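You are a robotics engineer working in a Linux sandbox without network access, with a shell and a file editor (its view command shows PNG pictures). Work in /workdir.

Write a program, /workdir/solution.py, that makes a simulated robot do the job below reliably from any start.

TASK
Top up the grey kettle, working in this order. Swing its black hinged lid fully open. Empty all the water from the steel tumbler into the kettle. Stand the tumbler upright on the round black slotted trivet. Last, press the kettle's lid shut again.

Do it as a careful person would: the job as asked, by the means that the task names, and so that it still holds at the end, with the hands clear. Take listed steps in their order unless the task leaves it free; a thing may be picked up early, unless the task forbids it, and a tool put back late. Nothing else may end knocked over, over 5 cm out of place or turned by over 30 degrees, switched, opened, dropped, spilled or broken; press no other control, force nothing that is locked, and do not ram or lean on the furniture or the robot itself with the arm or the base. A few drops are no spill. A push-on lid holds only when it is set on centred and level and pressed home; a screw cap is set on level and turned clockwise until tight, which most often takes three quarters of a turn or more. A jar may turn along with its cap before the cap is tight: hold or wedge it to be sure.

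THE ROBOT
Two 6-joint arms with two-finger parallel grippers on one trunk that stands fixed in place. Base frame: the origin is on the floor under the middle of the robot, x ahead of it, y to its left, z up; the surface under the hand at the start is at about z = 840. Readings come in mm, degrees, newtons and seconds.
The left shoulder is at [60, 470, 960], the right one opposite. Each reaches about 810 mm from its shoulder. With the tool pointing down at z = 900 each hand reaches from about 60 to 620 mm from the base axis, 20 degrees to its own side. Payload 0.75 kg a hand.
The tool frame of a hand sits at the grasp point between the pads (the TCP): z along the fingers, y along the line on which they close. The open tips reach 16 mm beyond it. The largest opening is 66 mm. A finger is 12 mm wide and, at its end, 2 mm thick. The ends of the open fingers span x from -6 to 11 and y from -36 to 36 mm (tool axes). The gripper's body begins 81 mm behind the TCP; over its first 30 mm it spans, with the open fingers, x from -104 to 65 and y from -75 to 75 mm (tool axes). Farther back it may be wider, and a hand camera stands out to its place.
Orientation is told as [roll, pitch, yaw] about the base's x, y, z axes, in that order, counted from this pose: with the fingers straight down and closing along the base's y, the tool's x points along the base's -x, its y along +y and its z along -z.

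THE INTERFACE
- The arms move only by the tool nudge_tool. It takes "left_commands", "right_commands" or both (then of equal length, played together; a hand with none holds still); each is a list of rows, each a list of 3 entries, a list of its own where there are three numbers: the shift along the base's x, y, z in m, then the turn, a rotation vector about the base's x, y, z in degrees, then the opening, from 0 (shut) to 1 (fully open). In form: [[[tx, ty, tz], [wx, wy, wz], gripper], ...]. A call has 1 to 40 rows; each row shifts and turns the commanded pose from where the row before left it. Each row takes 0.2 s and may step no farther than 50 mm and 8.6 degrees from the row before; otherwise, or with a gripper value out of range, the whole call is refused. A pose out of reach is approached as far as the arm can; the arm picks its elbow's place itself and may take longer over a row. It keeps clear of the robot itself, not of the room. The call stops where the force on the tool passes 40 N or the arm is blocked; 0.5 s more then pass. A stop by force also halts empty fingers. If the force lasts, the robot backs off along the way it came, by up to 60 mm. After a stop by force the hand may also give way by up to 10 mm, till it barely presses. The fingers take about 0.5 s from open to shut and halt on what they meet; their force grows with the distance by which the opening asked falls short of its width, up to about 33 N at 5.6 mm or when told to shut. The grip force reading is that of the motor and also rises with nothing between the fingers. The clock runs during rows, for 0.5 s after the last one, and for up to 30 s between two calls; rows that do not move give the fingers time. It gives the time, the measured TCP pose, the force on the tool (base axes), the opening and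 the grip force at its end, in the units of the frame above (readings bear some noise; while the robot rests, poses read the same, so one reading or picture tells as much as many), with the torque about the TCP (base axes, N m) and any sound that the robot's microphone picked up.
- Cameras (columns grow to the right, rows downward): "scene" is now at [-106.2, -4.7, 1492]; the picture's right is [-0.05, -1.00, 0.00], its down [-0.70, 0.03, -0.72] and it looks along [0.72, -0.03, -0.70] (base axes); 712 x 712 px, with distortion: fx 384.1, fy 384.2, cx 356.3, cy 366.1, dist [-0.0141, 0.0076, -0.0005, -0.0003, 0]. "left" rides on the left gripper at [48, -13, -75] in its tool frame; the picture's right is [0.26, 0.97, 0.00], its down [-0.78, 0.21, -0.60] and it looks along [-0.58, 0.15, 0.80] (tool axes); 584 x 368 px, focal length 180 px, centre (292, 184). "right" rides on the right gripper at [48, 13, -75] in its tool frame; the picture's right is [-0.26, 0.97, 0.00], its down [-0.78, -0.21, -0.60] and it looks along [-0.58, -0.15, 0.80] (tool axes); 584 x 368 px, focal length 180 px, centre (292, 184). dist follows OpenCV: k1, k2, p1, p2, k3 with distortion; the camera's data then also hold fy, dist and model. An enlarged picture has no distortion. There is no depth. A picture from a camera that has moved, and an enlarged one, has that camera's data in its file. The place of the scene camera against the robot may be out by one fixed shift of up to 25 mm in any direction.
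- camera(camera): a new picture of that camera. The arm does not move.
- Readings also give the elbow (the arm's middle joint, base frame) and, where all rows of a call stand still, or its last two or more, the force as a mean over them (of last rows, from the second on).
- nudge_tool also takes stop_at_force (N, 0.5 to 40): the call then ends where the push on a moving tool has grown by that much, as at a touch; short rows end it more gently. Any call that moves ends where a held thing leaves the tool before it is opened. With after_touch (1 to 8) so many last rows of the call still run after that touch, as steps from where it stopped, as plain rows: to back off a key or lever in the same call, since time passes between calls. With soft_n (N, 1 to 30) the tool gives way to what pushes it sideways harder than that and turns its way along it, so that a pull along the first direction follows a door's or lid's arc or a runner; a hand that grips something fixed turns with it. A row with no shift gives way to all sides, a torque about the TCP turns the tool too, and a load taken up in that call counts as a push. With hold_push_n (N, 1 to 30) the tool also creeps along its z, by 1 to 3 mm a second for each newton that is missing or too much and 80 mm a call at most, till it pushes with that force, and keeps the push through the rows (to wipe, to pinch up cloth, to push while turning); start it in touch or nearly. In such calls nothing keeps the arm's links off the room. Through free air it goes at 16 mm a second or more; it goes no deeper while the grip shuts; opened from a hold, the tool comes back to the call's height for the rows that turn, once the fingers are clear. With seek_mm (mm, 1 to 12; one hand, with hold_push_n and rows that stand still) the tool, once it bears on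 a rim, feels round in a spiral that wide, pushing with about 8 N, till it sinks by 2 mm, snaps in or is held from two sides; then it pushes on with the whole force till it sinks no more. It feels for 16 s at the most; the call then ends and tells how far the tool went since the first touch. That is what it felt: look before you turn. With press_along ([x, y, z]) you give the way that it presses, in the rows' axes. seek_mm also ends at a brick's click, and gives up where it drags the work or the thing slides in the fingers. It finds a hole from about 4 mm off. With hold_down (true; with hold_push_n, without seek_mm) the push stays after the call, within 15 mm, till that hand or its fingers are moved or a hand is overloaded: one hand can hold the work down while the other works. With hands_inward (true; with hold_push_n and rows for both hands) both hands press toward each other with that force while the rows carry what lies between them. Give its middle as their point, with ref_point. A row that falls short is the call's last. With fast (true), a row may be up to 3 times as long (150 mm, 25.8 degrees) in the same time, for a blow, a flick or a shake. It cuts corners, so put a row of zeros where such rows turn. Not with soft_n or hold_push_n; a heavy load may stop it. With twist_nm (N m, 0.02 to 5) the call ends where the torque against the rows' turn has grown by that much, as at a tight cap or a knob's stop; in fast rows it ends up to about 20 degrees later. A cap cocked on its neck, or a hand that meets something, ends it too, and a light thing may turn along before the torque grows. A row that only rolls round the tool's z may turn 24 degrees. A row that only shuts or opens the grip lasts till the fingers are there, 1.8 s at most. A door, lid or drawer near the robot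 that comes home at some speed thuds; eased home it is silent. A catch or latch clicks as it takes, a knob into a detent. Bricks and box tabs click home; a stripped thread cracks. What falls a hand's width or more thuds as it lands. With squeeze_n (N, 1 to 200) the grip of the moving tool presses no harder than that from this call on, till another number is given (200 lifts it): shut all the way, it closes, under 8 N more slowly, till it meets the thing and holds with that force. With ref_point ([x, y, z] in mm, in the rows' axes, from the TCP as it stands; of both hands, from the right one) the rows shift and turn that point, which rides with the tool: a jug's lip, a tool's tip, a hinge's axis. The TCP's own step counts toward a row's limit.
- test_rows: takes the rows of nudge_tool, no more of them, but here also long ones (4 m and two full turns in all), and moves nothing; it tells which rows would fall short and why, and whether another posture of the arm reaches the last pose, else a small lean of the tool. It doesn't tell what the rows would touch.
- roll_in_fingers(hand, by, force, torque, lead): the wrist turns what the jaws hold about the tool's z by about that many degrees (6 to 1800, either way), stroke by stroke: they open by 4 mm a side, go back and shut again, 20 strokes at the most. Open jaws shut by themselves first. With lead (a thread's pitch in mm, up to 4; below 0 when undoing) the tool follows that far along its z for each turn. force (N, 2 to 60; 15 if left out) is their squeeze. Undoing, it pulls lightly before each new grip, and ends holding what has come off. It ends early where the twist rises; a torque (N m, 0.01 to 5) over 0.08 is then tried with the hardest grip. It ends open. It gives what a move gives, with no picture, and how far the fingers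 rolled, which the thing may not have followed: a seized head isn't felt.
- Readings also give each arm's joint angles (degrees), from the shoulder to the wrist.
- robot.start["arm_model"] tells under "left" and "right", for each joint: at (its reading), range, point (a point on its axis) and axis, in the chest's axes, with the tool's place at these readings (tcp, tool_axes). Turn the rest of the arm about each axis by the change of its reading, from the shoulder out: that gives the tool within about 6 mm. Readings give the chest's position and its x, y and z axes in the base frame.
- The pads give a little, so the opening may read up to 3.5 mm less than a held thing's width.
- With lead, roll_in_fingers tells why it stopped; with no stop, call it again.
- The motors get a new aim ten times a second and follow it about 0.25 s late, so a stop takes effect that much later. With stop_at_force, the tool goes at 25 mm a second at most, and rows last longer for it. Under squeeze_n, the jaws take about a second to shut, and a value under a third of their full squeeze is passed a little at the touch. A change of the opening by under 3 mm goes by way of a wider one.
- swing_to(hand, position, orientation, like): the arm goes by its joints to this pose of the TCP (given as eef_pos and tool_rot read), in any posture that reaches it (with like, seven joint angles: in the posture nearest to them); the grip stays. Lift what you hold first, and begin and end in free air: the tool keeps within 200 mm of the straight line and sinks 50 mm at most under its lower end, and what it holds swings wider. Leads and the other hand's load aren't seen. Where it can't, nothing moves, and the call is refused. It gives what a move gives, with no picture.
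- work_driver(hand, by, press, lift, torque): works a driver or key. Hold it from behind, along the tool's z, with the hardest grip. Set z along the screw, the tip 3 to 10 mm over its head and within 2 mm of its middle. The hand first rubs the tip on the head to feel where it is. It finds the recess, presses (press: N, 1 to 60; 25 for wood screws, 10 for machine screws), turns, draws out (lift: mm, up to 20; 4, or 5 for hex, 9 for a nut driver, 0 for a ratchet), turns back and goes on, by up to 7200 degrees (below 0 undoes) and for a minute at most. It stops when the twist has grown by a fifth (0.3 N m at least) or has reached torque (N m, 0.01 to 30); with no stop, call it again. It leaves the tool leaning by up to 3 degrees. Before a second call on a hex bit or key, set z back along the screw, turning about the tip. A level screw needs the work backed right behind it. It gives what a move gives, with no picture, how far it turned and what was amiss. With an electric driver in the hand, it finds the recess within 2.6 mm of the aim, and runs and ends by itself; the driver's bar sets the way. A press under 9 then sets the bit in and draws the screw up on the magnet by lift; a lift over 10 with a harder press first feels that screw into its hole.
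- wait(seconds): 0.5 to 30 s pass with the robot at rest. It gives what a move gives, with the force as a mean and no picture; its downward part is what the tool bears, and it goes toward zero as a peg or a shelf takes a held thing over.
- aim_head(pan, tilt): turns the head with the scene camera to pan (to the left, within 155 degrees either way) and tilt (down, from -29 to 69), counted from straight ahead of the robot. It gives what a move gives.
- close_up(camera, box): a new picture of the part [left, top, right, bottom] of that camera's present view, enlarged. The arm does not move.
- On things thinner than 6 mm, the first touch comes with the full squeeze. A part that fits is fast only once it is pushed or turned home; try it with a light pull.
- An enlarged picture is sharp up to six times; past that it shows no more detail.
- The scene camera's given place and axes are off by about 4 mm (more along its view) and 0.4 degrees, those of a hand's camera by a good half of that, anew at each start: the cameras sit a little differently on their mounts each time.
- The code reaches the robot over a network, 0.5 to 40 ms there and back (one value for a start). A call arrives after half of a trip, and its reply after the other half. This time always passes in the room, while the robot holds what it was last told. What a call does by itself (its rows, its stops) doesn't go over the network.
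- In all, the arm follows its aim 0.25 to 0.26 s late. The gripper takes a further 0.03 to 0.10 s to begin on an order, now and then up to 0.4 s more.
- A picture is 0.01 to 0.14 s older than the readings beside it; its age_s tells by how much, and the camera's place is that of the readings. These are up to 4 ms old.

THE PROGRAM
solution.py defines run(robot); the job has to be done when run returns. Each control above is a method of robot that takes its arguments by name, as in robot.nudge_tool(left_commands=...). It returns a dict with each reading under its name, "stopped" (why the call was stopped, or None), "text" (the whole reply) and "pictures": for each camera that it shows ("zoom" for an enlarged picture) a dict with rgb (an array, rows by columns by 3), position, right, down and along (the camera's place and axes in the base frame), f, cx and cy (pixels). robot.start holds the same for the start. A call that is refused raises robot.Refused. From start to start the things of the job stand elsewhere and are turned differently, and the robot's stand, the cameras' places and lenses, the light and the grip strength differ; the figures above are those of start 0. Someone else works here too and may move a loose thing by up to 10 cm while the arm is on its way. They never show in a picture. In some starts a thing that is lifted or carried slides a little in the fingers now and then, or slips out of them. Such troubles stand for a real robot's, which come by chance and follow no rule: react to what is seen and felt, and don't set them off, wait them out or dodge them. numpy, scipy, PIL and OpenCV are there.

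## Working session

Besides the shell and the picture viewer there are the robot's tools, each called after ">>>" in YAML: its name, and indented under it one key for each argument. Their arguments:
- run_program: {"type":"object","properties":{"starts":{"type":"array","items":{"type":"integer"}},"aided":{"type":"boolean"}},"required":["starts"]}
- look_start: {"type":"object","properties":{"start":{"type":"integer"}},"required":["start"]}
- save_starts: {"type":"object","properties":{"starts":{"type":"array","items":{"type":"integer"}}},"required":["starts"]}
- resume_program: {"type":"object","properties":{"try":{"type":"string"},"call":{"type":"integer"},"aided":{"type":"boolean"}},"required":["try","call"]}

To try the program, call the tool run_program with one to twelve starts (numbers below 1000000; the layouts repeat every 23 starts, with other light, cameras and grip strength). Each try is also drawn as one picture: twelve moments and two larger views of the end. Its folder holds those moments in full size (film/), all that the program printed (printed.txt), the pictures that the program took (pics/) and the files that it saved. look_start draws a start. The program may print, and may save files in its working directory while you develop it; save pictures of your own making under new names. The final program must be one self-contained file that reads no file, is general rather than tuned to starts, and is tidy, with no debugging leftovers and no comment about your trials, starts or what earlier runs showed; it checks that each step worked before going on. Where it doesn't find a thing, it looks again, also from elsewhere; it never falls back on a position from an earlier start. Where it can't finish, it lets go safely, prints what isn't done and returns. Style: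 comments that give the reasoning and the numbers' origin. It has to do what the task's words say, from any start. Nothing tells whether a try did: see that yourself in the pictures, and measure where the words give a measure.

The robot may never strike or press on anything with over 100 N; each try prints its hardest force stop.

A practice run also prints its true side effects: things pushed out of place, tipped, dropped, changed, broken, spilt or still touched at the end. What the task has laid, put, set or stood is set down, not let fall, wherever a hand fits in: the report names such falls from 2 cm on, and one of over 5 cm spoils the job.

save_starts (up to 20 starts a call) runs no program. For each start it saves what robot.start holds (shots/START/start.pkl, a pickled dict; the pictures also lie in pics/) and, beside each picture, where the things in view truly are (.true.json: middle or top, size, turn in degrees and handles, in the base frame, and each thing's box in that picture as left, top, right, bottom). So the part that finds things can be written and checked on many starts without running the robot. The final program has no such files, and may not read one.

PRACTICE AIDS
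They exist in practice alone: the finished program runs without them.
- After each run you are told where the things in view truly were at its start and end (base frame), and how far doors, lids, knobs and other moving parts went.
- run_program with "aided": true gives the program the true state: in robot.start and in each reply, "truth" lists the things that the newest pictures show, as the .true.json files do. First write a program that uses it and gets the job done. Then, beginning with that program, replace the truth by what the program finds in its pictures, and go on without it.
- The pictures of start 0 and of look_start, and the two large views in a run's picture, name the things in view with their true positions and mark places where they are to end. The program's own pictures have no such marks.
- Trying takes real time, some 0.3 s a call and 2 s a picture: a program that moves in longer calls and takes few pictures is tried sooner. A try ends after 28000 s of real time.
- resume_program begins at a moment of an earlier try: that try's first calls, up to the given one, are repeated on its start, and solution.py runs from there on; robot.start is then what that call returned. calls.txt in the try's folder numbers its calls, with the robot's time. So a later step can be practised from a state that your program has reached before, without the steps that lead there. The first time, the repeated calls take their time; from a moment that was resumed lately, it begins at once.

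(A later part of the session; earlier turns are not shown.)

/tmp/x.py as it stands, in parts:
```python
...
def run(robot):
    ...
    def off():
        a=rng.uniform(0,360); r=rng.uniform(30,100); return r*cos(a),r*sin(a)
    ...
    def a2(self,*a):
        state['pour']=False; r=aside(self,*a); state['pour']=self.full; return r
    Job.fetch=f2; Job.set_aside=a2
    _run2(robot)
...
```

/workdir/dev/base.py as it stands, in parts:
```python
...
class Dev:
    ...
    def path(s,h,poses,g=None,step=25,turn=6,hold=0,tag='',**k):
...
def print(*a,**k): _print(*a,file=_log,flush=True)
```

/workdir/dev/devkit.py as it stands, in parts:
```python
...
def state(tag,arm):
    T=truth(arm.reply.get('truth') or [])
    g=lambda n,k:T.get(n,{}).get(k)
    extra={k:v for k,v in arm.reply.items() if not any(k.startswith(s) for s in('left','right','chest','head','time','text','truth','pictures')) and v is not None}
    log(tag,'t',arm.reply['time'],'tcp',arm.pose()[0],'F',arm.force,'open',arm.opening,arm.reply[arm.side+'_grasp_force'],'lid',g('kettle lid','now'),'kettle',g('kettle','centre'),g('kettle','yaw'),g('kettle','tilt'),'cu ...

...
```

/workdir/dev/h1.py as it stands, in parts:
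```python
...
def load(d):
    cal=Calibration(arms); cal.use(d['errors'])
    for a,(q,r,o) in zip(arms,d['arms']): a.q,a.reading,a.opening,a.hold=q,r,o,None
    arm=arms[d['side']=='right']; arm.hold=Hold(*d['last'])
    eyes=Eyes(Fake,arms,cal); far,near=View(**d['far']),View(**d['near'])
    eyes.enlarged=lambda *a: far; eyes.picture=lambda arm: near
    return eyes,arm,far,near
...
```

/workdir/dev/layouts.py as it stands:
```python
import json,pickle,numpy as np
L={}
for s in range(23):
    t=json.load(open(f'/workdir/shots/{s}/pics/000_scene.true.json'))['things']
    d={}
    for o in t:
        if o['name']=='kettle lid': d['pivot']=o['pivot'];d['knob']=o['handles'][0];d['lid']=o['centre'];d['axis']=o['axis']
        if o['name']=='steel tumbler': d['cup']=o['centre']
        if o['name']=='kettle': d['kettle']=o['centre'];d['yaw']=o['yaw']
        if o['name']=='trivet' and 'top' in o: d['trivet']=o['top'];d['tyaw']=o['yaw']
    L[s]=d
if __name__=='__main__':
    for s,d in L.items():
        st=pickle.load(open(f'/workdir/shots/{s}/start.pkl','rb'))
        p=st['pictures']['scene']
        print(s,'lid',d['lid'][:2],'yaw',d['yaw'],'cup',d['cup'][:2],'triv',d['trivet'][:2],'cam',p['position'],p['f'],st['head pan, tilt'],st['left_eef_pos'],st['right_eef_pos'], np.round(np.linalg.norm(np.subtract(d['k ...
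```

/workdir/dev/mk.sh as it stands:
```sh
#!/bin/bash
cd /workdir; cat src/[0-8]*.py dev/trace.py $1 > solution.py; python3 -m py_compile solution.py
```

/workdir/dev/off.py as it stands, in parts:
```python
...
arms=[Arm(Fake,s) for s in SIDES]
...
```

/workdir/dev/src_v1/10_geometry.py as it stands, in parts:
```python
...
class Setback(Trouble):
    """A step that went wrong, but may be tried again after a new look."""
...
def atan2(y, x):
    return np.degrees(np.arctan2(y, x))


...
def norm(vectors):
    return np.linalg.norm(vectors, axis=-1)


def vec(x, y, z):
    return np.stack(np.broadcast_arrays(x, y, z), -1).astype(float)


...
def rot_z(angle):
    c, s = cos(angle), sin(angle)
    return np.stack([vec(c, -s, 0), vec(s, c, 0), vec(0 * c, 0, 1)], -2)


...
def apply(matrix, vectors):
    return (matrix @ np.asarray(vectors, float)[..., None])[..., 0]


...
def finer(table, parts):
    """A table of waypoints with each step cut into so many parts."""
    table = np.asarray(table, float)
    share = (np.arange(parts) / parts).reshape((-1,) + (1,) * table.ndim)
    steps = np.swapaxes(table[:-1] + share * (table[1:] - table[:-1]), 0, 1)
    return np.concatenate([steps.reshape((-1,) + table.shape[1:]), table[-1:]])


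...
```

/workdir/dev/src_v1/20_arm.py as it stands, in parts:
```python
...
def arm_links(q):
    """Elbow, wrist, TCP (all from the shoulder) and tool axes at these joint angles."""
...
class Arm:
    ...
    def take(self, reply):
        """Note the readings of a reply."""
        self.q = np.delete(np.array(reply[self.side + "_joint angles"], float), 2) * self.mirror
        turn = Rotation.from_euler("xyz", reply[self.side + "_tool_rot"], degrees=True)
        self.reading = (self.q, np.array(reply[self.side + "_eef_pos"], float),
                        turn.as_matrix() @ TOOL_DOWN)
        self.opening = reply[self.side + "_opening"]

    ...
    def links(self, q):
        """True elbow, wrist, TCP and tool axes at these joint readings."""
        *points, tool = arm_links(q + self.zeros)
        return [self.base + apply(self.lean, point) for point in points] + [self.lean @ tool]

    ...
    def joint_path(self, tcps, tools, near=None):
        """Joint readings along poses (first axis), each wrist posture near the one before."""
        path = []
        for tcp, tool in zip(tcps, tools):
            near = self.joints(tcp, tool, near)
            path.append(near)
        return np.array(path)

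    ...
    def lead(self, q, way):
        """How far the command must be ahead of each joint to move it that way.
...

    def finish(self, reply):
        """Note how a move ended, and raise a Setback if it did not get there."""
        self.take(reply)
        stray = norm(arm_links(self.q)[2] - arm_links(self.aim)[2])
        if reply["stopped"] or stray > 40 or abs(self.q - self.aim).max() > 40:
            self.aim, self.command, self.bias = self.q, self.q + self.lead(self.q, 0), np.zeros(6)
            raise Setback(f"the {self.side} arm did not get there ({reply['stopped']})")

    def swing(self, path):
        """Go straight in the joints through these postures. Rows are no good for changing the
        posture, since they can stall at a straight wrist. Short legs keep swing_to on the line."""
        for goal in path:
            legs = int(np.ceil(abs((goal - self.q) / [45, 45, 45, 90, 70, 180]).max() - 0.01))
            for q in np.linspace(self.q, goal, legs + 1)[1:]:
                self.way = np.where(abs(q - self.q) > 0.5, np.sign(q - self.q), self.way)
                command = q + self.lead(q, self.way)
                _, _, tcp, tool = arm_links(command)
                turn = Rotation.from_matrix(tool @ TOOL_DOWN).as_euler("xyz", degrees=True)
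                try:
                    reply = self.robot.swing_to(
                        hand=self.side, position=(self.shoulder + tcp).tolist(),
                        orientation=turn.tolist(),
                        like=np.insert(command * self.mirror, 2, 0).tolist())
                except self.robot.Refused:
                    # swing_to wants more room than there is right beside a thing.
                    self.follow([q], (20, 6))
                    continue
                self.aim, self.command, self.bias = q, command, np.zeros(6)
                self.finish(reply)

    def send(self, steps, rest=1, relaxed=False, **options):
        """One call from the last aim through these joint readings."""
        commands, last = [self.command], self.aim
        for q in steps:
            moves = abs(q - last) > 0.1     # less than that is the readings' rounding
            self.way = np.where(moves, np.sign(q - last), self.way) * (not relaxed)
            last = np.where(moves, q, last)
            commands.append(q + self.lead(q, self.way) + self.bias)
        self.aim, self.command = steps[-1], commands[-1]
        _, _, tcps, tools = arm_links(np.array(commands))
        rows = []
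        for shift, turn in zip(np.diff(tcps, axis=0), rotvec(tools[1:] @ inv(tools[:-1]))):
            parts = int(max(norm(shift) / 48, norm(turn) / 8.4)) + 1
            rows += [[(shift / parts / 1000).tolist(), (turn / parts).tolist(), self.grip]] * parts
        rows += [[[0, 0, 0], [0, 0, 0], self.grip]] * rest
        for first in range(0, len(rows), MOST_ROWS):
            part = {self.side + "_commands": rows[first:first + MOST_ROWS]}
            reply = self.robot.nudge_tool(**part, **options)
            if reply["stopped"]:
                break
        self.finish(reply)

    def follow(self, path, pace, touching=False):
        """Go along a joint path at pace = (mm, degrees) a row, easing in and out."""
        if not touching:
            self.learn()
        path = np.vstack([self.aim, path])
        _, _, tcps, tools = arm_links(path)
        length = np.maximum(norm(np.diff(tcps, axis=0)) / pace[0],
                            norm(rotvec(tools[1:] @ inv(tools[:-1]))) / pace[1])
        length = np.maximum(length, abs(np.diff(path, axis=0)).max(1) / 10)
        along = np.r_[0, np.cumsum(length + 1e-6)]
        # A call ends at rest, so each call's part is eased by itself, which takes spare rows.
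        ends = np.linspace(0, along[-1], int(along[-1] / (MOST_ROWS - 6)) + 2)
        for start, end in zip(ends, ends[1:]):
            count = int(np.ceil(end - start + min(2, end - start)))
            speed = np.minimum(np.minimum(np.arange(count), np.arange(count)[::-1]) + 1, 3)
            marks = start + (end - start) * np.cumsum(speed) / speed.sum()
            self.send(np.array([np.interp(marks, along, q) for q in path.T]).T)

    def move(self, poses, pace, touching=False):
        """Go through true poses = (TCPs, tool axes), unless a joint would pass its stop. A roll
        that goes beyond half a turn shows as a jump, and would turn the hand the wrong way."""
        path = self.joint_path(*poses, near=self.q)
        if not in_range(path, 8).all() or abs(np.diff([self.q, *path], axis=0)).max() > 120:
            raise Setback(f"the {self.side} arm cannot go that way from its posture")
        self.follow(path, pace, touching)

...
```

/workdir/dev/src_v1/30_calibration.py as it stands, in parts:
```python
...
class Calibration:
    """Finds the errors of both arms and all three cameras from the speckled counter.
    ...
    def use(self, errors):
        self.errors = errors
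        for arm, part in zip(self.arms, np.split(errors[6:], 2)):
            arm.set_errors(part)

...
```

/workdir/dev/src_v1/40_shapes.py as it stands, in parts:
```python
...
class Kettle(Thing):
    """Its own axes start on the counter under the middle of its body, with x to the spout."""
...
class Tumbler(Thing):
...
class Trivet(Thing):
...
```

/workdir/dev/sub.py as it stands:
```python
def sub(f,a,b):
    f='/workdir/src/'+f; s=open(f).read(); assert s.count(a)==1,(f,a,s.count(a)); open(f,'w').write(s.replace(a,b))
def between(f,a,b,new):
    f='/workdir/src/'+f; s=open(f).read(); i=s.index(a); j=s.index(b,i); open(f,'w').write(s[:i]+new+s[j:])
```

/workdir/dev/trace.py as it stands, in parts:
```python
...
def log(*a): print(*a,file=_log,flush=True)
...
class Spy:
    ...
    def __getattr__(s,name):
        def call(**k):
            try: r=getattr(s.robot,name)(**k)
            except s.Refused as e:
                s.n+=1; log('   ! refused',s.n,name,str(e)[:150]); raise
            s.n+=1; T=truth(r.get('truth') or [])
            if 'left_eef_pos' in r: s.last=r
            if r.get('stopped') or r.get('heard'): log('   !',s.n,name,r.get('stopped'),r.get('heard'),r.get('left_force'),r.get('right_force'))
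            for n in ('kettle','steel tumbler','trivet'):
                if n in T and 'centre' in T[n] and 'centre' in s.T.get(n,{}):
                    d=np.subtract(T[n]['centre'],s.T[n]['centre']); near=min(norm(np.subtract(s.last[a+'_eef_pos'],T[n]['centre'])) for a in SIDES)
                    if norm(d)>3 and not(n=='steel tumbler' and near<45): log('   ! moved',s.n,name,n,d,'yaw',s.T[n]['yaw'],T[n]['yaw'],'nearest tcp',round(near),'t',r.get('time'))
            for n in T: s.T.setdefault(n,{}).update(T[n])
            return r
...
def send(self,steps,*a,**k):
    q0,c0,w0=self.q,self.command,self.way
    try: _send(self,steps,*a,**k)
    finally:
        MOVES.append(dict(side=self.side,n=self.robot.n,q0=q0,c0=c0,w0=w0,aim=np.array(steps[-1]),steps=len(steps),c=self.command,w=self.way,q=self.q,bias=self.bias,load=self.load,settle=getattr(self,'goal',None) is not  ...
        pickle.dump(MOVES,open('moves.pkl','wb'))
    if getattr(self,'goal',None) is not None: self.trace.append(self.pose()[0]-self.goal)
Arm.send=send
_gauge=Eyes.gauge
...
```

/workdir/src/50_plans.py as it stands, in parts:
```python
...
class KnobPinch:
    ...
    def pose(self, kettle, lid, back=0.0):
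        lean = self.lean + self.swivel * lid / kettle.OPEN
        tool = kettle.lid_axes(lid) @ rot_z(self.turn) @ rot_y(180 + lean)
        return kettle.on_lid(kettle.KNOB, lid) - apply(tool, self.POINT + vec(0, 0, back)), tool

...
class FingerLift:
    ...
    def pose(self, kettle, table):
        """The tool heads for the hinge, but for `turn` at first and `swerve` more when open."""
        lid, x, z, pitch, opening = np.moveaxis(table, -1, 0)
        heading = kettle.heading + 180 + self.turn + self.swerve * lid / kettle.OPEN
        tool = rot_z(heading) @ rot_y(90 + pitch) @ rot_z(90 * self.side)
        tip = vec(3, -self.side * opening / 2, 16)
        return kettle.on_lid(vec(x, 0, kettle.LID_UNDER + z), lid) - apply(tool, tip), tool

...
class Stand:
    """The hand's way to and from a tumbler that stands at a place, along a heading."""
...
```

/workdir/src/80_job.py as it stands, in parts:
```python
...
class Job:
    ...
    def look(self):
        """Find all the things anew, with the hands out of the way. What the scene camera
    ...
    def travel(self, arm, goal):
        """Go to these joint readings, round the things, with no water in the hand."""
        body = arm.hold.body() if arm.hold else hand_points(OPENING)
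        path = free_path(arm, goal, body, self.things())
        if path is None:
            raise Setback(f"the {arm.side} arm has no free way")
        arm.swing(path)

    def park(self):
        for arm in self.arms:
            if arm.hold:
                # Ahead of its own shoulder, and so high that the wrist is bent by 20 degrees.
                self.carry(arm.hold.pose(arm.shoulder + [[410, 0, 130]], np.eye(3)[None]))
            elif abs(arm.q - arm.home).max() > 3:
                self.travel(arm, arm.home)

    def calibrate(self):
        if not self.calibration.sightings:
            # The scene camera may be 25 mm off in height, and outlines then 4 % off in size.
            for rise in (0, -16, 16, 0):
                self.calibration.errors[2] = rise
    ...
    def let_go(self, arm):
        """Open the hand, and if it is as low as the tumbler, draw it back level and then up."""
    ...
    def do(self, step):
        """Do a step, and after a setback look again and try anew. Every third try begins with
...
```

>>> run_program:
  starts: [100,104,106,107,110,112]
  aided: true

```text
start 100: the program ran to its end; ended at 446 s after 345 calls; force stops 0; side effects: none; picture: runs/039_start100/film.png
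truly, at the start (base frame, mm): kettle lid middle [595.0, 121.0, 1039.0], turned to -0.0 degrees (shut 0.0, open 82.0); steel tumbler middle [345.0, 17.0, 888.0], turned 46.0 degrees; kettle middle [571.0, 136.0, 938.0], turned 149.0 degrees; trivet top [420.0, -226.0, 858.0], turned -179.0 degrees; trivet middle [420.0, -226.0, 849.0], turned -179.0 degrees
truly, at the end (base frame, mm): kettle lid middle [595.0, 121.0, 1039.0], turned to -0.0 degrees (shut 0.0, open 82.0); steel tumbler middle [412.0, -223.0, 906.0], turned 17.0 degrees; kettle middle [572.0, 136.0, 938.0], turned 149.0 degrees; trivet top [420.0, -226.0, 858.0], turned -179.0 degrees; trivet middle [420.0, -226.0, 849.0], turned -179.0 degrees
truly, parts that move: kettle lid turns from 0 (shut) to 82 (open) degrees: -0 at the start, -0 to 82 on the way, -0 at the end; kettle switch turns from 0 (shut) to 14 (open) degrees: -0 at the start, -0 to -0 on the way, 0 at the end; top drawer slides from 0 (shut) to 465 (open) mm: 0 at the start, 0 to 0 on the way, 0 at the end; second drawer slides from 0 (shut) to 465 (open) mm: 0 at the start, 0 to 0 on the way, 0 at the end
Setback: the kettle is not where it was
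Setback: the tumbler is not where it was
Setback: the tumbler is not in the hand
Setback: the kettle is not where it was
Done.

start 104: the program ran to its end; ended at 432 s after 319 calls; force stops 0; side effects: none; picture: runs/039_start104/film.png
truly, at the start (base frame, mm): kettle lid middle [541.0, 105.0, 1039.0], turned to -0.0 degrees (shut 0.0, open 82.0); steel tumbler middle [323.0, 121.0, 888.0], turned -37.0 degrees; kettle middle [541.0, 133.0, 938.0], turned 91.0 degrees; trivet top [438.0, -115.0, 858.0], turned -104.0 degrees; water bowl middle [620.0, 500.0, 872.0], turned -90.0 degrees
truly, at the end (base frame, mm): kettle lid middle [541.0, 105.0, 1039.0], turned to -0.0 degrees (shut 0.0, open 82.0); steel tumbler middle [436.0, -116.0, 906.0], turned -102.0 degrees; kettle middle [541.0, 134.0, 938.0], turned 91.0 degrees; trivet top [438.0, -115.0, 858.0], turned -104.0 degrees; water bowl middle [620.0, 500.0, 872.0], turned -90.0 degrees
truly, parts that move: kettle lid turns from 0 (shut) to 82 (open) degrees: -0 at the start, -0 to 82 on the way, -0 at the end; top drawer slides from 0 (shut) to 465 (open) mm: 0 at the start, 0 to 0 on the way, 0 at the end; kettle switch turns from 0 (shut) to 14 (open) degrees: -0 at the start, -0 to -0 on the way, -0 at the end; second drawer slides from 0 (shut) to 465 (open) mm: 0 at the start, 0 to 0 on the way, 0 at the end
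Setback: the kettle is not where it was
Setback: the tumbler is not where it was
Setback: the tumbler is not in the hand
Setback: the kettle is not where it was
Done.

start 106: the program ran to its end; ended at 320 s after 227 calls; force stops 0; side effects: none; picture: runs/039_start106/film.png
truly, at the start (base frame, mm): kettle lid middle [617.0, 210.0, 1039.0], turned to -0.0 degrees (shut 0.0, open 82.0); steel tumbler middle [347.0, 83.0, 888.0], turned 30.0 degrees; kettle middle [602.0, 233.0, 938.0], turned 123.0 degrees; trivet top [352.0, -138.0, 858.0], turned 99.0 degrees; water bowl middle [620.0, 500.0, 872.0], turned -90.0 degrees
truly, at the end (base frame, mm): kettle lid middle [590.0, 248.0, 1096.0], turned to 81.9 degrees (shut 0.0, open 82.0); steel tumbler middle [355.0, -140.0, 906.0], turned 11.0 degrees; kettle middle [604.0, 231.0, 938.0], turned 126.0 degrees; trivet top [352.0, -138.0, 858.0], turned 99.0 degrees; trivet middle [352.0, -138.0, 849.0], turned 99.0 degrees; idli middle [639.0, -109.0, 858.0]; idli middle [684.0, -178.0, 857.0]; muslin cloth middle [694.0, -107.0, 854.0]; small idli plate middle [696.0, -121.0, 862.0], turned -90.0 degrees; idli middle [708.0, -64.0, 858.0]; idli middle [754.0, -133.0, 857.0]; insulated casserole middle [657.0, -391.0, 895.0], turned -90.0 degrees
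truly, parts that move: kettle lid turns from 0 (shut) to 82 (open) degrees: -0 at the start, -0 to 82 on the way, 81.9 at the end; kettle switch turns from 0 (shut) to 14 (open) degrees: -0 at the start, -0 to -0 on the way, 0 at the end; top drawer slides from 0 (shut) to 465 (open) mm: 0 at the start, 0 to 0 on the way, 0 at the end; second drawer slides from 0 (shut) to 465 (open) mm: 0 at the start, 0 to 0 on the way, 0 at the end
Setback: the tumbler is not where it was
Setback: the tumbler is not in the hand
Setback: the trivet is not where it was
Setback: the left arm did not get there (None)
Setback: the left arm has no free way
Setback: the left arm has no free way
Setback: the left arm has no free way
Setback: the left arm has no free way
Setback: the left arm has no free way
Setback: the left arm has no free way
Stopped: too many setbacks. Not done: standing the tumbler on the trivet, pressing the lid shut
The hands are not clear: the left arm has no free way

start 107: the program ran to its end; ended at 385 s after 291 calls; force stops 0; side effects: none; picture: runs/039_start107/film.png
truly, at the start (base frame, mm): kettle lid middle [446.0, 59.0, 1039.0], turned to -0.0 degrees (shut 0.0, open 82.0); steel tumbler middle [362.0, -110.0, 888.0], turned -26.0 degrees; kettle middle [449.0, 87.0, 938.0], turned 85.0 degrees; trivet top [399.0, -296.0, 858.0], turned 83.0 degrees; trivet middle [399.0, -296.0, 849.0], turned 83.0 degrees; small steel bowl middle [580.0, 600.0, 858.0], turned -90.0 degrees; water bowl middle [620.0, 350.0, 872.0], turned -90.0 degrees
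truly, at the end (base frame, mm): kettle lid middle [446.0, 60.0, 1039.0], turned to -0.0 degrees (shut 0.0, open 82.0); steel tumbler middle [398.0, -292.0, 906.0], turned 21.0 degrees; kettle middle [449.0, 88.0, 938.0], turned 86.0 degrees; trivet top [399.0, -296.0, 858.0], turned 83.0 degrees; trivet middle [399.0, -296.0, 849.0], turned 83.0 degrees; small steel bowl middle [580.0, 600.0, 858.0], turned -90.0 degrees; water bowl middle [620.0, 350.0, 872.0], turned -90.0 degrees
truly, parts that move: kettle lid turns from 0 (shut) to 82 (open) degrees: -0 at the start, -0 to 82 on the way, -0 at the end; top drawer slides from 0 (shut) to 465 (open) mm: 0 at the start, 0 to 0 on the way, 0 at the end; kettle switch turns from 0 (shut) to 14 (open) degrees: -0 at the start, -0 to -0 on the way, 0 at the end; gas cock turns from 0 (shut) to 90 (open) degrees: -0 at the start, -0 to -0 on the way, -0 at the end; right burner knob turns from 0 (shut) to 170 (open) degrees: 0 at the start, 0 to 0 on the way, 0 at the end; second drawer slides from 0 (shut) to 465 (open) mm: 0 at the start, 0 to 0 on the way, 0 at the end
Setback: the kettle is not where it was
Setback: there is no place to stand the tumbler meanwhile
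Setback: the tumbler is not in the hand
Setback: the trivet is not where it was
Setback: the kettle is not where it was
Done.

start 110: the program ran to its end; ended at 825 s after 577 calls; force stops 0; side effects: none; picture: runs/039_start110/film.png
truly, at the start (base frame, mm): kettle lid middle [574.0, 35.0, 1039.0], turned to -0.0 degrees (shut 0.0, open 82.0); steel tumbler middle [287.0, -67.0, 888.0], turned -156.0 degrees; kettle middle [546.0, 38.0, 938.0], turned 174.0 degrees; trivet top [460.0, -180.0, 858.0], turned -90.0 degrees; water bowl middle [620.0, 400.0, 872.0], turned -90.0 degrees; trivet middle [460.0, -180.0, 849.0], turned -90.0 degrees; small steel bowl middle [580.0, 650.0, 858.0], turned -90.0 degrees
truly, at the end (base frame, mm): kettle lid middle [524.0, 40.0, 1096.0], turned to 82.0 degrees (shut 0.0, open 82.0); steel tumbler middle [303.0, -144.0, 888.0], turned -170.0 degrees; kettle middle [546.0, 38.0, 938.0], turned 174.0 degrees; trivet top [460.0, -180.0, 858.0], turned -90.0 degrees; water bowl middle [620.0, 400.0, 872.0], turned -90.0 degrees; small steel bowl middle [580.0, 650.0, 858.0], turned -90.0 degrees; trivet middle [460.0, -180.0, 849.0], turned -90.0 degrees
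truly, parts that move: kettle lid turns from 0 (shut) to 82 (open) degrees: -0 at the start, -0 to 82 on the way, 82 at the end; kettle switch turns from 0 (shut) to 14 (open) degrees: -0 at the start, -0 to -0 on the way, 0 at the end; top drawer slides from 0 (shut) to 465 (open) mm: 0 at the start, 0 to 0 on the way, 0 at the end; right burner knob turns from 0 (shut) to 170 (open) degrees: 0 at the start, 0 to 0 on the way, 0 at the end; gas cock turns from 0 (shut) to 90 (open) degrees: -0 at the start, -0 to -0 on the way, -0 at the end; second drawer slides from 0 (shut) to 465 (open) mm: 0 at the start, 0 to 0 on the way, 0 at the end
Setback: the tumbler is not where it was
Setback: the tumbler is not in the hand
Setback: the tumbler could not be fetched
Setback: the tumbler could not be fetched
Setback: the tumbler could not be fetched
Setback: the tumbler could not be fetched
Setback: the tumbler could not be fetched
Setback: the tumbler could not be fetched
Stopped: too many setbacks. Not done: emptying the tumbler into the kettle, standing the tumbler on the trivet, pressing the lid shut

start 112: the program ran to its end; ended at 388 s after 299 calls; force stops 0; side effects: none; picture: runs/039_start112/film.png
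truly, at the start (base frame, mm): kettle lid middle [446.0, 91.0, 1039.0], turned to -0.0 degrees (shut 0.0, open 82.0); steel tumbler middle [287.0, -81.0, 888.0], turned -180.0 degrees; kettle middle [470.0, 106.0, 938.0], turned 32.0 degrees; trivet top [420.0, -232.0, 858.0], turned 2.0 degrees; trivet middle [420.0, -232.0, 849.0], turned 2.0 degrees; water bowl middle [620.0, 400.0, 872.0], turned -90.0 degrees
truly, at the end (base frame, mm): kettle lid middle [445.0, 92.0, 1039.0], turned to -0.0 degrees (shut 0.0, open 82.0); steel tumbler middle [421.0, -231.0, 906.0], turned -175.0 degrees; kettle middle [470.0, 105.0, 938.0], turned 31.0 degrees; trivet top [420.0, -232.0, 858.0], turned 2.0 degrees; trivet middle [420.0, -232.0, 849.0], turned 2.0 degrees; water bowl middle [620.0, 400.0, 872.0], turned -90.0 degrees; small steel bowl middle [580.0, 650.0, 858.0], turned -90.0 degrees
truly, parts that move: kettle lid turns from 0 (shut) to 82 (open) degrees: -0 at the start, -0 to 82 on the way, -0 at the end; kettle switch turns from 0 (shut) to 14 (open) degrees: -0 at the start, -0 to -0 on the way, 0 at the end; top drawer slides from 0 (shut) to 465 (open) mm: 0 at the start, 0 to 0 on the way, 0 at the end; right burner knob turns from 0 (shut) to 170 (open) degrees: 0 at the start, 0 to 0 on the way, 0 at the end; gas cock turns from 0 (shut) to 90 (open) degrees: -0 at the start, -0 to -0 on the way, -0 at the end
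Setback: the kettle is not where it was
Setback: the tumbler is not where it was
Setback: the tumbler is not in the hand
Setback: the trivet is not where it was
Setback: the kettle is not where it was
Done.
```

```bash
cd /workdir; grep -v '^      ' runs/039_start106/log.txt | sed -n '/INJECT trivet/,$p' | cut -c1-230 | head -50
```

```text
INJECT trivet [-93.9  22.5]
> fetch   call 190 t 270.8
<  fetch Stand{'arm': 'left', 'place': [256.2, -116.6, 858.0], 'heading': -71.7, 'cost': 0.0}
> put_down Stand{'arm': 'left', 'place': [256.2, -116.6, 858.0], 'heading': -71.7, 'cost': 0.0} call 190 t 270.8
  hold 194 [ 8.1 30.2 35.4  1.1] open 52.6 tilt 3.8 err [3.1 0.9 0.7] true tilt 2
<! confirm raised Setback('the trivet is not where it was') call 203
<! put_down raised Setback('the trivet is not where it was') call 203
  hold 206 [ 9.1 30.2 35.4  1.1] open 52.6 tilt 4.0 err [ 2.5 -0.4  1.3] true tilt 2
  hold 210 [10.5 30.2 32.9 -0.1] open 52.6 tilt 2.6 err [-2.2 -0.2  1.3] true tilt 2
  look 214 kettle [621.1 205.  840. ] h305.5 lid82.7 (err [-1.  -0.3  0. ] h-0.5 lid81.9) trivet [ 350.  -139.2  840. ] (err [-2.  -1.2]) cpu 1.3
> fetch   call 214 t 295.6
<  fetch Stand{'arm': 'left', 'place': [350.0, -139.2, 858.0], 'heading': -64.7, 'cost': 0.0}
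> put_down Stand{'arm': 'left', 'place': [350.0, -139.2, 858.0], 'heading': -64.7, 'cost': 0.0} call 214 t 295.6
  hold 218 [12.2 26.5 34.6  0.9] open 52.2 tilt 1.9 err [-0.3 -3.   1.5] true tilt 2
  confirm 219  trivet [ 350.3 -139.2  840. ] (err [-1.7 -1.2])
> lower left  call 219 t 307.8
    settle left calls 0 e 71 left [ 0.  -0.4 -0.2] 0.4 z [-0.2] 
<  lower True
<! put_down raised Setback('the left arm did not get there (None)') call 227
<! look raised Setback('the left arm has no free way') call 227
<! look raised Setback('the left arm has no free way') call 227
<! look raised Setback('the left arm has no free way') call 227
<! look raised Setback('the left arm has no free way') call 227
<! look raised Setback('the left arm has no free way') call 227
<! look raised Setback('the left arm has no free way') call 227
> withdraw call 227 t 320.4
END calls 227 t 320.4
```

```bash
cd /workdir && grep -v '^      ' runs/039_start110/log.txt | grep -v '^    settle' | sed -n '/INJECT pour/,$p' | cut -c1-200 | head -44
```

```text
INJECT pour [-64.1 -12.6]
> empty_tumbler call 128 t 158.3
> fetch   call 128 t 158.3
> pick_up Stand{'arm': 'right', 'place': [257.6, -99.2, 840.0], 'heading': 98.6, 'cost': 0.8} call 128 t 158.3
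<! confirm raised Setback('the tumbler is not where it was') call 134
<! pick_up raised Setback('the tumbler is not where it was') call 134
<! fetch raised Setback('the tumbler is not where it was') call 134
<! empty_tumbler raised Setback('the tumbler is not where it was') call 134
  look 140 kettle [585.6  33.9 840. ] h353.6 lid79.7 (err [ 8.4 -0.7  0. ] h-0.4 lid82.0) trivet [ 465.8 -180.7  840. ] (err [ 5.8 -0.7]) cup [293.1 -66.5 840. ] (err [6.1 0.5 0.5] tilt 0) cpu 1.8
> empty_tumbler call 140 t 167.0
> fetch   call 140 t 167.0
> pick_up Stand{'arm': 'left', 'place': [293.1, -66.5, 840.0], 'heading': -66.4, 'cost': 0.0} call 140 t 167.0
  confirm 146  cup [293.4 -66.5 840. ] (err [6.4 0.5 0.5] tilt 0)
  confirm 150 left cup [291.1 -68.4 841.8] (err [ 4.1 -1.4  2.3] tilt 0)
INJECT out
   ! moved 157 nudge_tool steel tumbler [ 2. -4.  0.] yaw -155.0 -157.0 nearest tcp 53 t 196.0
<! check_hold raised Setback('the tumbler is not in the hand') call 160
<! pick_up raised Setback('the tumbler is not in the hand') call 160
<! fetch raised Setback('the tumbler is not in the hand') call 160
<! empty_tumbler raised Setback('the tumbler is not in the hand') call 160
  look 166 kettle [585.6  33.9 840. ] h353.7 lid79.7 (err [ 8.4 -0.7  0. ] h-0.3 lid82.0) trivet [ 465.8 -180.7  840. ] (err [ 5.8 -0.7]) cup [295.9 -69.1 840. ] (err [ 5.9 -0.1  0.5] tilt 0) cpu 0.6
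> empty_tumbler call 166 t 209.6
> fetch   call 166 t 209.6
> pick_up Stand{'arm': 'left', 'place': [295.9, -69.1, 840.0], 'heading': -66.3, 'cost': 0.0} call 166 t 209.6
  confirm 171  cup [295.9 -69.1 840. ] (err [ 5.9 -0.1  0.5] tilt 0)
  confirm 176 left cup [293.7 -70.6 841.8] (err [ 3.7 -1.6  2.3] tilt 0)
  hold 181 [ 2. 16. 44.  0.] open 58.0 tilt 15.5 err [ 9.3  1.5 35.3] true tilt 0
> set_aside left left call 181 t 233.7
> put_down Stand{'arm': 'left', 'place': [302.8, -146.0, 840.0], 'heading': -68.4, 'cost': 0.0} call 181 t 233.7
  hold 184 [ 9.  50.4 31.   0.3] open 57.4 tilt 12.8 err [1.1 4.8 1.8] true tilt 13
> lower left  call 184 t 239.7
<  lower True
   ! moved 193 nudge_tool steel tumbler [0. 5. 0.] yaw -164.0 -173.0 nearest tcp 135 t 257.1
  look 199 kettle [585.6  33.9 840. ] h353.7 lid79.7 (err [ 8.4 -0.7  0. ] h-0.3 lid82.0) trivet [ 465.8 -180.7  840. ] (err [ 5.8 -0.7]) cup [ 302.1 -142.7  840. ] (err [6.1 0.3 0.5] tilt 0) cpu 0.6
> pick_up Stand{'arm': 'left', 'place': [302.1, -142.7, 840.0], 'heading': -68.3, 'cost': 0.0} call 199 t 261.4
  confirm 205  cup [ 302.1 -143.   840. ] (err [ 6.1 -0.   0.5] tilt 0)
  confirm 209 left cup [ 299.1 -144.2  841.8] (err [ 3.1 -1.2  2.3] tilt 0)
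  hold 213 [ 2. 16. 44.  0.] open 54.4 tilt 15.4 err [ 2.7  5.3 18.5] true tilt 1
> set_aside left left call 213 t 283.9
> put_down Stand{'arm': 'left', 'place': [302.8, -146.0, 840.0], 'heading': -68.4, 'cost': 0.0} call 213 t 283.9
  hold 216 [ 6.9 34.7 28.6 -0.3] open 54.4 tilt 15.0 err [0.9 5.2 1.6] true tilt 15
> lower left  call 216 t 289.3
<  lower True
  look 231 kettle [585.6  33.9 840. ] h353.7 lid79.7 (err [ 8.4 -0.7  0. ] h-0.3 lid82.0) trivet [ 465.8 -180.7  840. ] (err [ 5.8 -0.7]) cup [ 311.1 -143.8  840. ] (err [6.1 0.2 0.5] tilt 0) cpu 0.6
```

View /workdir/runs/039_start106/film.png

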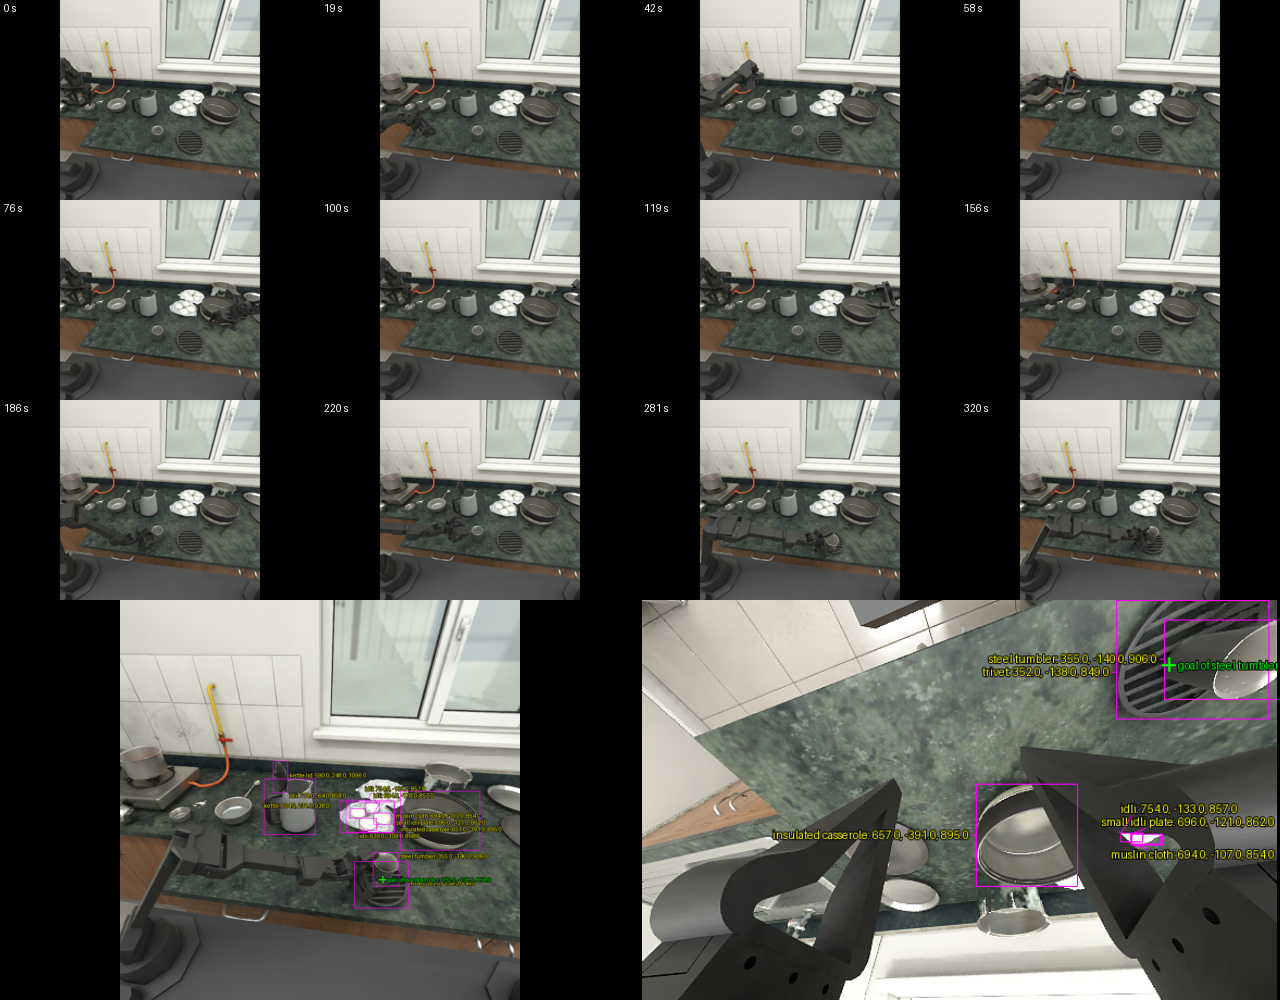

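```bash
cd /workdir && sed -n '219,230p' runs/039_start106/calls.txt | cut -c1-300; cat > dev/s3.py <<'EOF'
exec(open('/workdir/dev/off.py').read())
import re
R='runs/039_start106'
L_=open(R+'/log.txt').read(); err=np.array(eval(re.findall(r'errors (\[.*\])',L_)[-1])); Calibration(arms).use(err)
arm=arms[0]; M=pickle.load(open(R+'/moves.pkl','rb'))
for m in M[-8:]:
    print(m['n'],'steps',m['steps'],'q0',m['q0'],'aim',m['aim'],'q',m['q'],'tcp',arm.links(m['q'])[2],'aimtcp',arm.links(m['aim'])[2])
print(arm.zeros)
EOF
python3 dev/s3.py
```

```text
219 308.2 s close_up
220 310.4 s nudge_tool
221 312.0 s nudge_tool
222 313.1 s nudge_tool
223 314.3 s nudge_tool
224 315.4 s nudge_tool
225 316.3 s nudge_tool
226 318.5 s nudge_tool
227 320.4 s nudge_tool
220 steps 7 q0 [-66.   39.9  70.4   6.9  11.8  -4.5] aim [-65.9  44.1  70.9   4.5   8.8  -2. ] q [-66.   44.2  71.    7.    8.6  -4.5] tcp [ 356.3 -150.1  897.3] aimtcp [ 356.3 -149.9  898.4]
221 steps 4 q0 [-66.   44.2  71.    7.    8.6  -4.5] aim [-65.9  44.8  71.2   4.6   7.8  -2.1] q [-66.   44.8  71.2   7.8   7.6  -5.4] tcp [ 356.6 -150.4  891.4] aimtcp [ 356.3 -149.9  890.4]
222 steps 2 q0 [-66.   44.8  71.2   7.8   7.6  -5.4] aim [-65.9  45.2  71.4   4.7   7.3  -2.2] q [-66.   45.2  71.3   8.3   7.1  -5.9] tcp [ 356.7 -150.4  887.3] aimtcp [ 356.3 -149.8  886.4]
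223 steps 2 q0 [-66.   45.2  71.3   8.3   7.1  -5.9] aim [-65.8  45.6  71.5   4.7   6.8  -2.2] q [-65.9  45.4  71.4   4.4   6.5  -1.6] tcp [ 356.2 -151.2  885.8] aimtcp [ 356.4 -149.8  882.4]
224 steps 2 q0 [-65.9  45.4  71.4   4.4   6.5  -1.6] aim [-65.8  45.9  71.6   4.8   6.4  -2.3] q [-65.8  45.4  71.3   3.9   6.5  -1.4] tcp [ 357.2 -151.2  886.5] aimtcp [ 356.3 -149.9  878.4]
225 steps 1 q0 [-65.8  45.4  71.3   3.9   6.5  -1.4] aim [-65.8  45.4  71.3   3.9   6.5  -1.4] q [-65.9  45.5  71.3   7.7   6.4  -5. ] tcp [ 357.8 -151.   885.7] aimtcp [ 357.2 -151.2  886.5]
226 steps 1 q0 [-65.9  45.5  71.3   7.7   6.4  -5. ] aim [-65.8  45.4  71.3   3.9   6.5  -1.4] q [-65.9  45.5  71.2   7.8   6.4  -5.2] tcp [ 358.  -151.4  886.5] aimtcp [ 357.2 -151.2  886.5]
227 steps 25 q0 [-65.9  45.5  71.2   7.8   6.4  -5.2] aim [-66.2  20.6  91.3   7.2  11.2  -4.7] q [-65.9  38.3  84.1  19.1   0.8 -16.6] tcp [ 341.8 -117.2  890.8] aimtcp [ 320.6  -75.2 1001.3]
[ 1.2 -0.3 -0.1 -3.5  1.4  1.4]
```

```bash
cd /workdir && cat > /tmp/mkres.py <<'EOF'
import pickle,re,sys,numpy as np
R,n=sys.argv[1],int(sys.argv[2])
err=re.findall(r'errors (\[.*\])',open(f'runs/{R}/log.txt').read())[-1]
M=[m for m in pickle.load(open(f'runs/{R}/moves.pkl','rb')) if m['n']<=n]; m=M[-1]
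print(f'''
def resumed(robot):
    spy=Spy(robot); start=dict(robot.start); start['pictures']=robot.camera(camera='scene')['pictures']; spy.start=start
    job=Job(spy); job.calibration.use(np.array({err}))
    for a in job.arms: a.home=np.array([0,-19.3,90.8,0,108.9,0.])
    arm=job.arms[{m['side']=='right'}]
    arm.aim,arm.command,arm.way,arm.bias=[np.array(x) for x in {[np.asarray(m[k]).tolist() for k in ('aim','c','w','bias')]}]
    return job,arm,spy
''')
EOF
(python3 /tmp/mkres.py 039_start106 226; cat <<'EOF'
def run(robot):
    job,arm,spy=resumed(robot)
    nudge=robot.nudge_tool
    def told(**k):
        r=nudge(**k); log(len(k['left_commands']),'rows; keys',[x for x in r if not x.startswith(('left_','right_'))]); log(r['text'][:700]); return r
    spy.nudge_tool=told
    for _ in range(3):
        tcp,tool=arm.pose()
        if tcp[2]>973: break
        back, up = finer(Stand.SIDEWAYS[::-1], 2)[1:].T
        way = apply(rot_z(atan2(tool[1, 2], tool[0, 2])), vec(-back, 0, up + back / 20))
        log('path',arm.joint_path(tcp + way, [tool] * len(way),near=arm.q))
        try: arm.move((tcp + way, [tool] * len(way)), (8, 4))
        except Setback as e: log(e)
        log('now',arm.q,arm.pose()[0])
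EOF
) > /tmp/x.py; dev/mk.sh /tmp/x.py
```

```text
(no output)
```

>>> resume_program:
  try: "039_start106"
  call: 226
  aided: true

```text
start 106: the program ran to its end; ended at 326 s after 3 calls; force stops 0; side effects: none; picture: runs/040_start106/film.png
truly, at the start (base frame, mm): kettle lid middle [617.0, 210.0, 1039.0], turned to -0.0 degrees (shut 0.0, open 82.0); steel tumbler middle [347.0, 83.0, 888.0], turned 30.0 degrees; kettle middle [602.0, 233.0, 938.0], turned 123.0 degrees; trivet top [352.0, -138.0, 858.0], turned 99.0 degrees; water bowl middle [620.0, 500.0, 872.0], turned -90.0 degrees
truly, at the end (base frame, mm): kettle lid middle [590.0, 248.0, 1096.0], turned to 81.9 degrees (shut 0.0, open 82.0); steel tumbler middle [355.0, -140.0, 906.0], turned 11.0 degrees; kettle middle [604.0, 231.0, 938.0], turned 126.0 degrees; trivet top [352.0, -138.0, 858.0], turned 99.0 degrees; trivet middle [352.0, -138.0, 849.0], turned 99.0 degrees; idli middle [639.0, -109.0, 858.0]; muslin cloth middle [694.0, -107.0, 854.0]; small idli plate middle [696.0, -121.0, 862.0], turned -90.0 degrees; idli middle [708.0, -64.0, 858.0]; idli middle [684.0, -178.0, 857.0]
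truly, parts that move: kettle lid turns from 0 (shut) to 82 (open) degrees: -0 at the start, -0 to 82 on the way, 81.9 at the end; kettle switch turns from 0 (shut) to 14 (open) degrees: -0 at the start, -0 to -0 on the way, 0 at the end; top drawer slides from 0 (shut) to 465 (open) mm: 0 at the start, 0 to 0 on the way, 0 at the end; second drawer slides from 0 (shut) to 465 (open) mm: 0 at the start, 0 to 0 on the way, 0 at the end
```

```bash
cd /workdir; cat runs/040_start106/log.txt runs/040_start106/printed.txt 2>/dev/null | cut -c1-700
```

```text
path [[-66.   42.1  77.5  11.1   3.4  -8.5]
 [-66.   39.   83.3  16.9   0.8 -14.4]
 [-66.   36.1  88.7  15.1  -1.6 -12.6]
 [-66.   33.3  93.8  -5.5  -4.2   8. ]
 [-66.1  26.4  93.5  12.3   3.1  -9.8]
 [-66.2  20.6  91.3   7.2  11.1  -4.6]]
26 rows; keys ['stopped', 'text', 'time', 'left hand out of reach, approached as far as the arm can', "left joints allow a turn about the tool's z of", 'chest position', 'chest axes', 'head pan, tilt', 'truth', 'pictures']
time: 320.5
left_eef_pos: [326.0, -122.7, 889.5]
left_tool_rot: [4.0, -56.8, -70.5]
left_force: [5.3, -18.2, -7.3]
left_moment: [0.39, 0.11, 0.13]
left_opening: 66.0
left_grasp_force: 0.0
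left_joint angles: [65.9, 37.6, 0.0, 85.2, -18.3, 0.3, 15.7]
left_elbow: [154.0, 260.5, 1162.3]
left hand out of reach, approached as far as the arm can: row 7 (row 7: the arm can't take that pose from this posture; short by 5.0 mm and 0.0 degrees)
right_eef_pos: [299.0, -470.3, 1161.4]
right_tool_rot: [0.2, -0.5, -0.1]
right_force: [0.3, -0.6, 0.3]
right_moment: [0.0, 0.03, -0.03]
right_opening: 66.1
right_grasp_force: 0.1
right_joint angles: [-0.2, -19.9, 0.0, 90.7, 0.2, 108.7, -0.1]
right_elbow: [14.2, -
the left arm did not get there (None)
now [-65.9  37.6  85.2  18.3   0.3 -15.7] [ 340.3 -114.   891.7]
path [[-65.9  34.7  90.5  16.3  -2.  -13.8]
 [-65.9  31.9  95.5  -2.   -4.4   4.5]
 [-65.9  29.2 100.3  -1.8  -6.5   4.3]
 [-65.9  26.6 104.9  -0.5  -8.5   3. ]
 [-66.   19.2 104.2   2.2  -0.4   0.3]
 [-66.   13.1 101.6   7.    8.4  -4.5]]
26 rows; keys ['stopped', 'text', 'time', "left joints allow a turn about the tool's z of", 'chest position', 'chest axes', 'head pan, tilt', 'truth', 'pictures']
time: 326.4
left_eef_pos: [291.5, -45.9, 1004.6]
left_tool_rot: [4.5, -56.6, -70.5]
left_force: [0.6, -3.2, -8.1]
left_moment: [-0.07, -0.09, -0.04]
left_opening: 66.0
left_grasp_force: 0.1
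left_joint angles: [66.1, 13.1, 0.0, 101.5, -5.6, 8.8, 3.1]
left_elbow: [112.6, 354.1, 1237.2]
right_eef_pos: [299.0, -470.3, 1161.4]
right_tool_rot: [0.2, -0.5, -0.1]
right_force: [1.0, -0.2, 0.2]
right_moment: [0.02, 0.0, -0.04]
right_opening: 66.1
right_grasp_force: 0.0
right_joint angles: [-0.2, -19.9, 0.0, 90.7, 0.2, 108.7, -0.1]
right_elbow: [14.2, -469.3, 1259.3]
left joints allow a turn about the tool's z of: [180.0, -170.0]
chest position: [0.1, 0.0, 960.2]
chest axes: [[1.0, 0.0, 0.0], [0.0, 1.0
now [-66.1  13.1 101.5   5.6   8.8  -3.1] [ 301.9  -37.8 1006. ]
```

```bash
cd /workdir && cat > /tmp/ed.py <<'EOF'
exec(open('/workdir/dev/sub.py').read())
between('20_arm.py','    def finish(self, reply):','    def swing(self, path):','''    def finish(self, reply):
        """Note how a call ended. Gives False if a row fell short of its pose, which ends a call,
        and raises a Setback if the arm was stopped or has strayed."""
        self.take(reply)
        short = "out of reach" in reply["text"]
        stray = norm(arm_links(self.q)[2] - arm_links(self.aim)[2])
        failed = reply["stopped"] or (max(stray, *abs(self.q - self.aim)) > 40 and not short)
        if short or failed:
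            self.aim, self.command, self.bias = self.q, self.q + self.lead(self.q, 0), np.zeros(6)
        if failed:
            raise Setback(f"the {self.side} arm did not get there ({reply['stopped']})")
        return not short

''')
sub('20_arm.py','''        """One call from the last aim through these joint readings."""''',
'''        """Go from the last aim through these joint readings. Gives False if a row fell short."""''')
sub('20_arm.py','''            reply = self.robot.nudge_tool(**part, **options)
            if reply["stopped"]:
                break
        self.finish(reply)

    def follow(self, path, pace, touching=False):''','''            reply = self.robot.nudge_tool(**part, **options)
            if reply["stopped"] or "out of reach" in reply["text"]:
                break
        return self.finish(reply)

    def follow(self, path, pace, touching=False, restarts=3):''')
sub('20_arm.py','''            self.send(np.array([np.interp(marks, along, q) for q in path.T]).T)
''','''            steps = np.array([np.interp(marks, along, q) for q in path.T]).T
            if self.send(steps):
                continue
            if not restarts:
                raise Setback(f"the {self.side} arm is stuck in its posture")
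            # Rows can stall at a straight wrist, where only the sum of the two rolls counts.
            # A fresh start from there gets through.
            ahead = steps - self.q
            reached = marks[(norm(ahead[:, :3]) + abs(ahead[:, 3] + ahead[:, 5])).argmin()]
            return self.follow(path[along > reached - 1e-3], pace, touching, restarts - 1)
''')
sub('80_job.py','''            elif abs(arm.q - arm.home).max() > 3:
                self.travel(arm, arm.home)
''','''            elif abs(arm.q - arm.home).max() > 3:
                try:
                    self.travel(arm, arm.home)
                except Setback:
                    self.let_go(arm)        # its fingers may still be round the tumbler
                    raise
''')
s=open('/workdir/dev/trace.py').read()
a="            if 'left_eef_pos' in r: s.last=r\n"
assert a in s
s=s.replace(a,a+"            for key in r:\n                if 'out of reach' in key: log('   ! short',s.n,name,key[:5],r[key],r.get(key.split()[0]+'_joint angles'))\n")
open('/workdir/dev/trace.py','w').write(s)
s=open('/workdir/dev/trace.py').read()
a="    try: _send(self,steps,*a,**k)\n"; assert a in s
s=s.replace(a,"    try: done=_send(self,steps,*a,**k)\n")
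a="    if getattr(self,'goal',None) is not None: self.trace.append(self.pose()[0]-self.goal)\n"; assert a in s
s=s.replace(a,a+"    return done\n")
open('/workdir/dev/trace.py','w').write(s)
# the faked hold ends with the first regrip
s=open('/workdir/dev/inject.py').read()
a="        state['pour']=False; r=aside(self,*a); state['pour']=self.full; return r\n"; assert a in s
s=s.replace(a,"        todo.discard('swivel'); return aside(self,*a)\n")
open('/workdir/dev/inject.py','w').write(s)
EOF
python3 /tmp/ed.py && (python3 /tmp/mkres.py 039_start106 226; cat <<'EOF'
def run(robot):
    job,arm,spy=resumed(robot)
    job.kettle=Kettle(621.1,205,305.5,82.7); job.trivet=Trivet(350.3,-139.2); job.tumbler=Tumbler(350.3,-139.2,858.); job.full=False
    job.let_go(arm); log('now',arm.q,arm.pose()[0]); job.look()
    job.do(job.stand_tumbler); job.do(job.shut_lid); log('END')
EOF
) > /tmp/x.py; dev/mk.sh /tmp/x.py
```

```text
(no output)
```

>>> resume_program:
  try: "039_start106"
  call: 226
  aided: true

```text
start 106: the program ran to its end; ended at 414 s after 69 calls; force stops 0; side effects: none; picture: runs/041_start106/film.png
truly, at the start (base frame, mm): kettle lid middle [617.0, 210.0, 1039.0], turned to -0.0 degrees (shut 0.0, open 82.0); steel tumbler middle [347.0, 83.0, 888.0], turned 30.0 degrees; kettle middle [602.0, 233.0, 938.0], turned 123.0 degrees; trivet top [352.0, -138.0, 858.0], turned 99.0 degrees; water bowl middle [620.0, 500.0, 872.0], turned -90.0 degrees
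truly, at the end (base frame, mm): kettle lid middle [619.0, 208.0, 1039.0], turned to -0.0 degrees (shut 0.0, open 82.0); steel tumbler middle [355.0, -140.0, 906.0], turned 11.0 degrees; kettle middle [603.0, 230.0, 938.0], turned 126.0 degrees; trivet top [352.0, -138.0, 858.0], turned 99.0 degrees; water bowl middle [620.0, 500.0, 872.0], turned -90.0 degrees
truly, parts that move: kettle lid turns from 0 (shut) to 82 (open) degrees: -0 at the start, -0 to 81.9 on the way, -0 at the end; kettle switch turns from 0 (shut) to 14 (open) degrees: 0 at the start, 0 to 0 on the way, 0 at the end; top drawer slides from 0 (shut) to 465 (open) mm: 0 at the start, 0 to 0 on the way, 0 at the end
Setback: the fingers missed the knob
```

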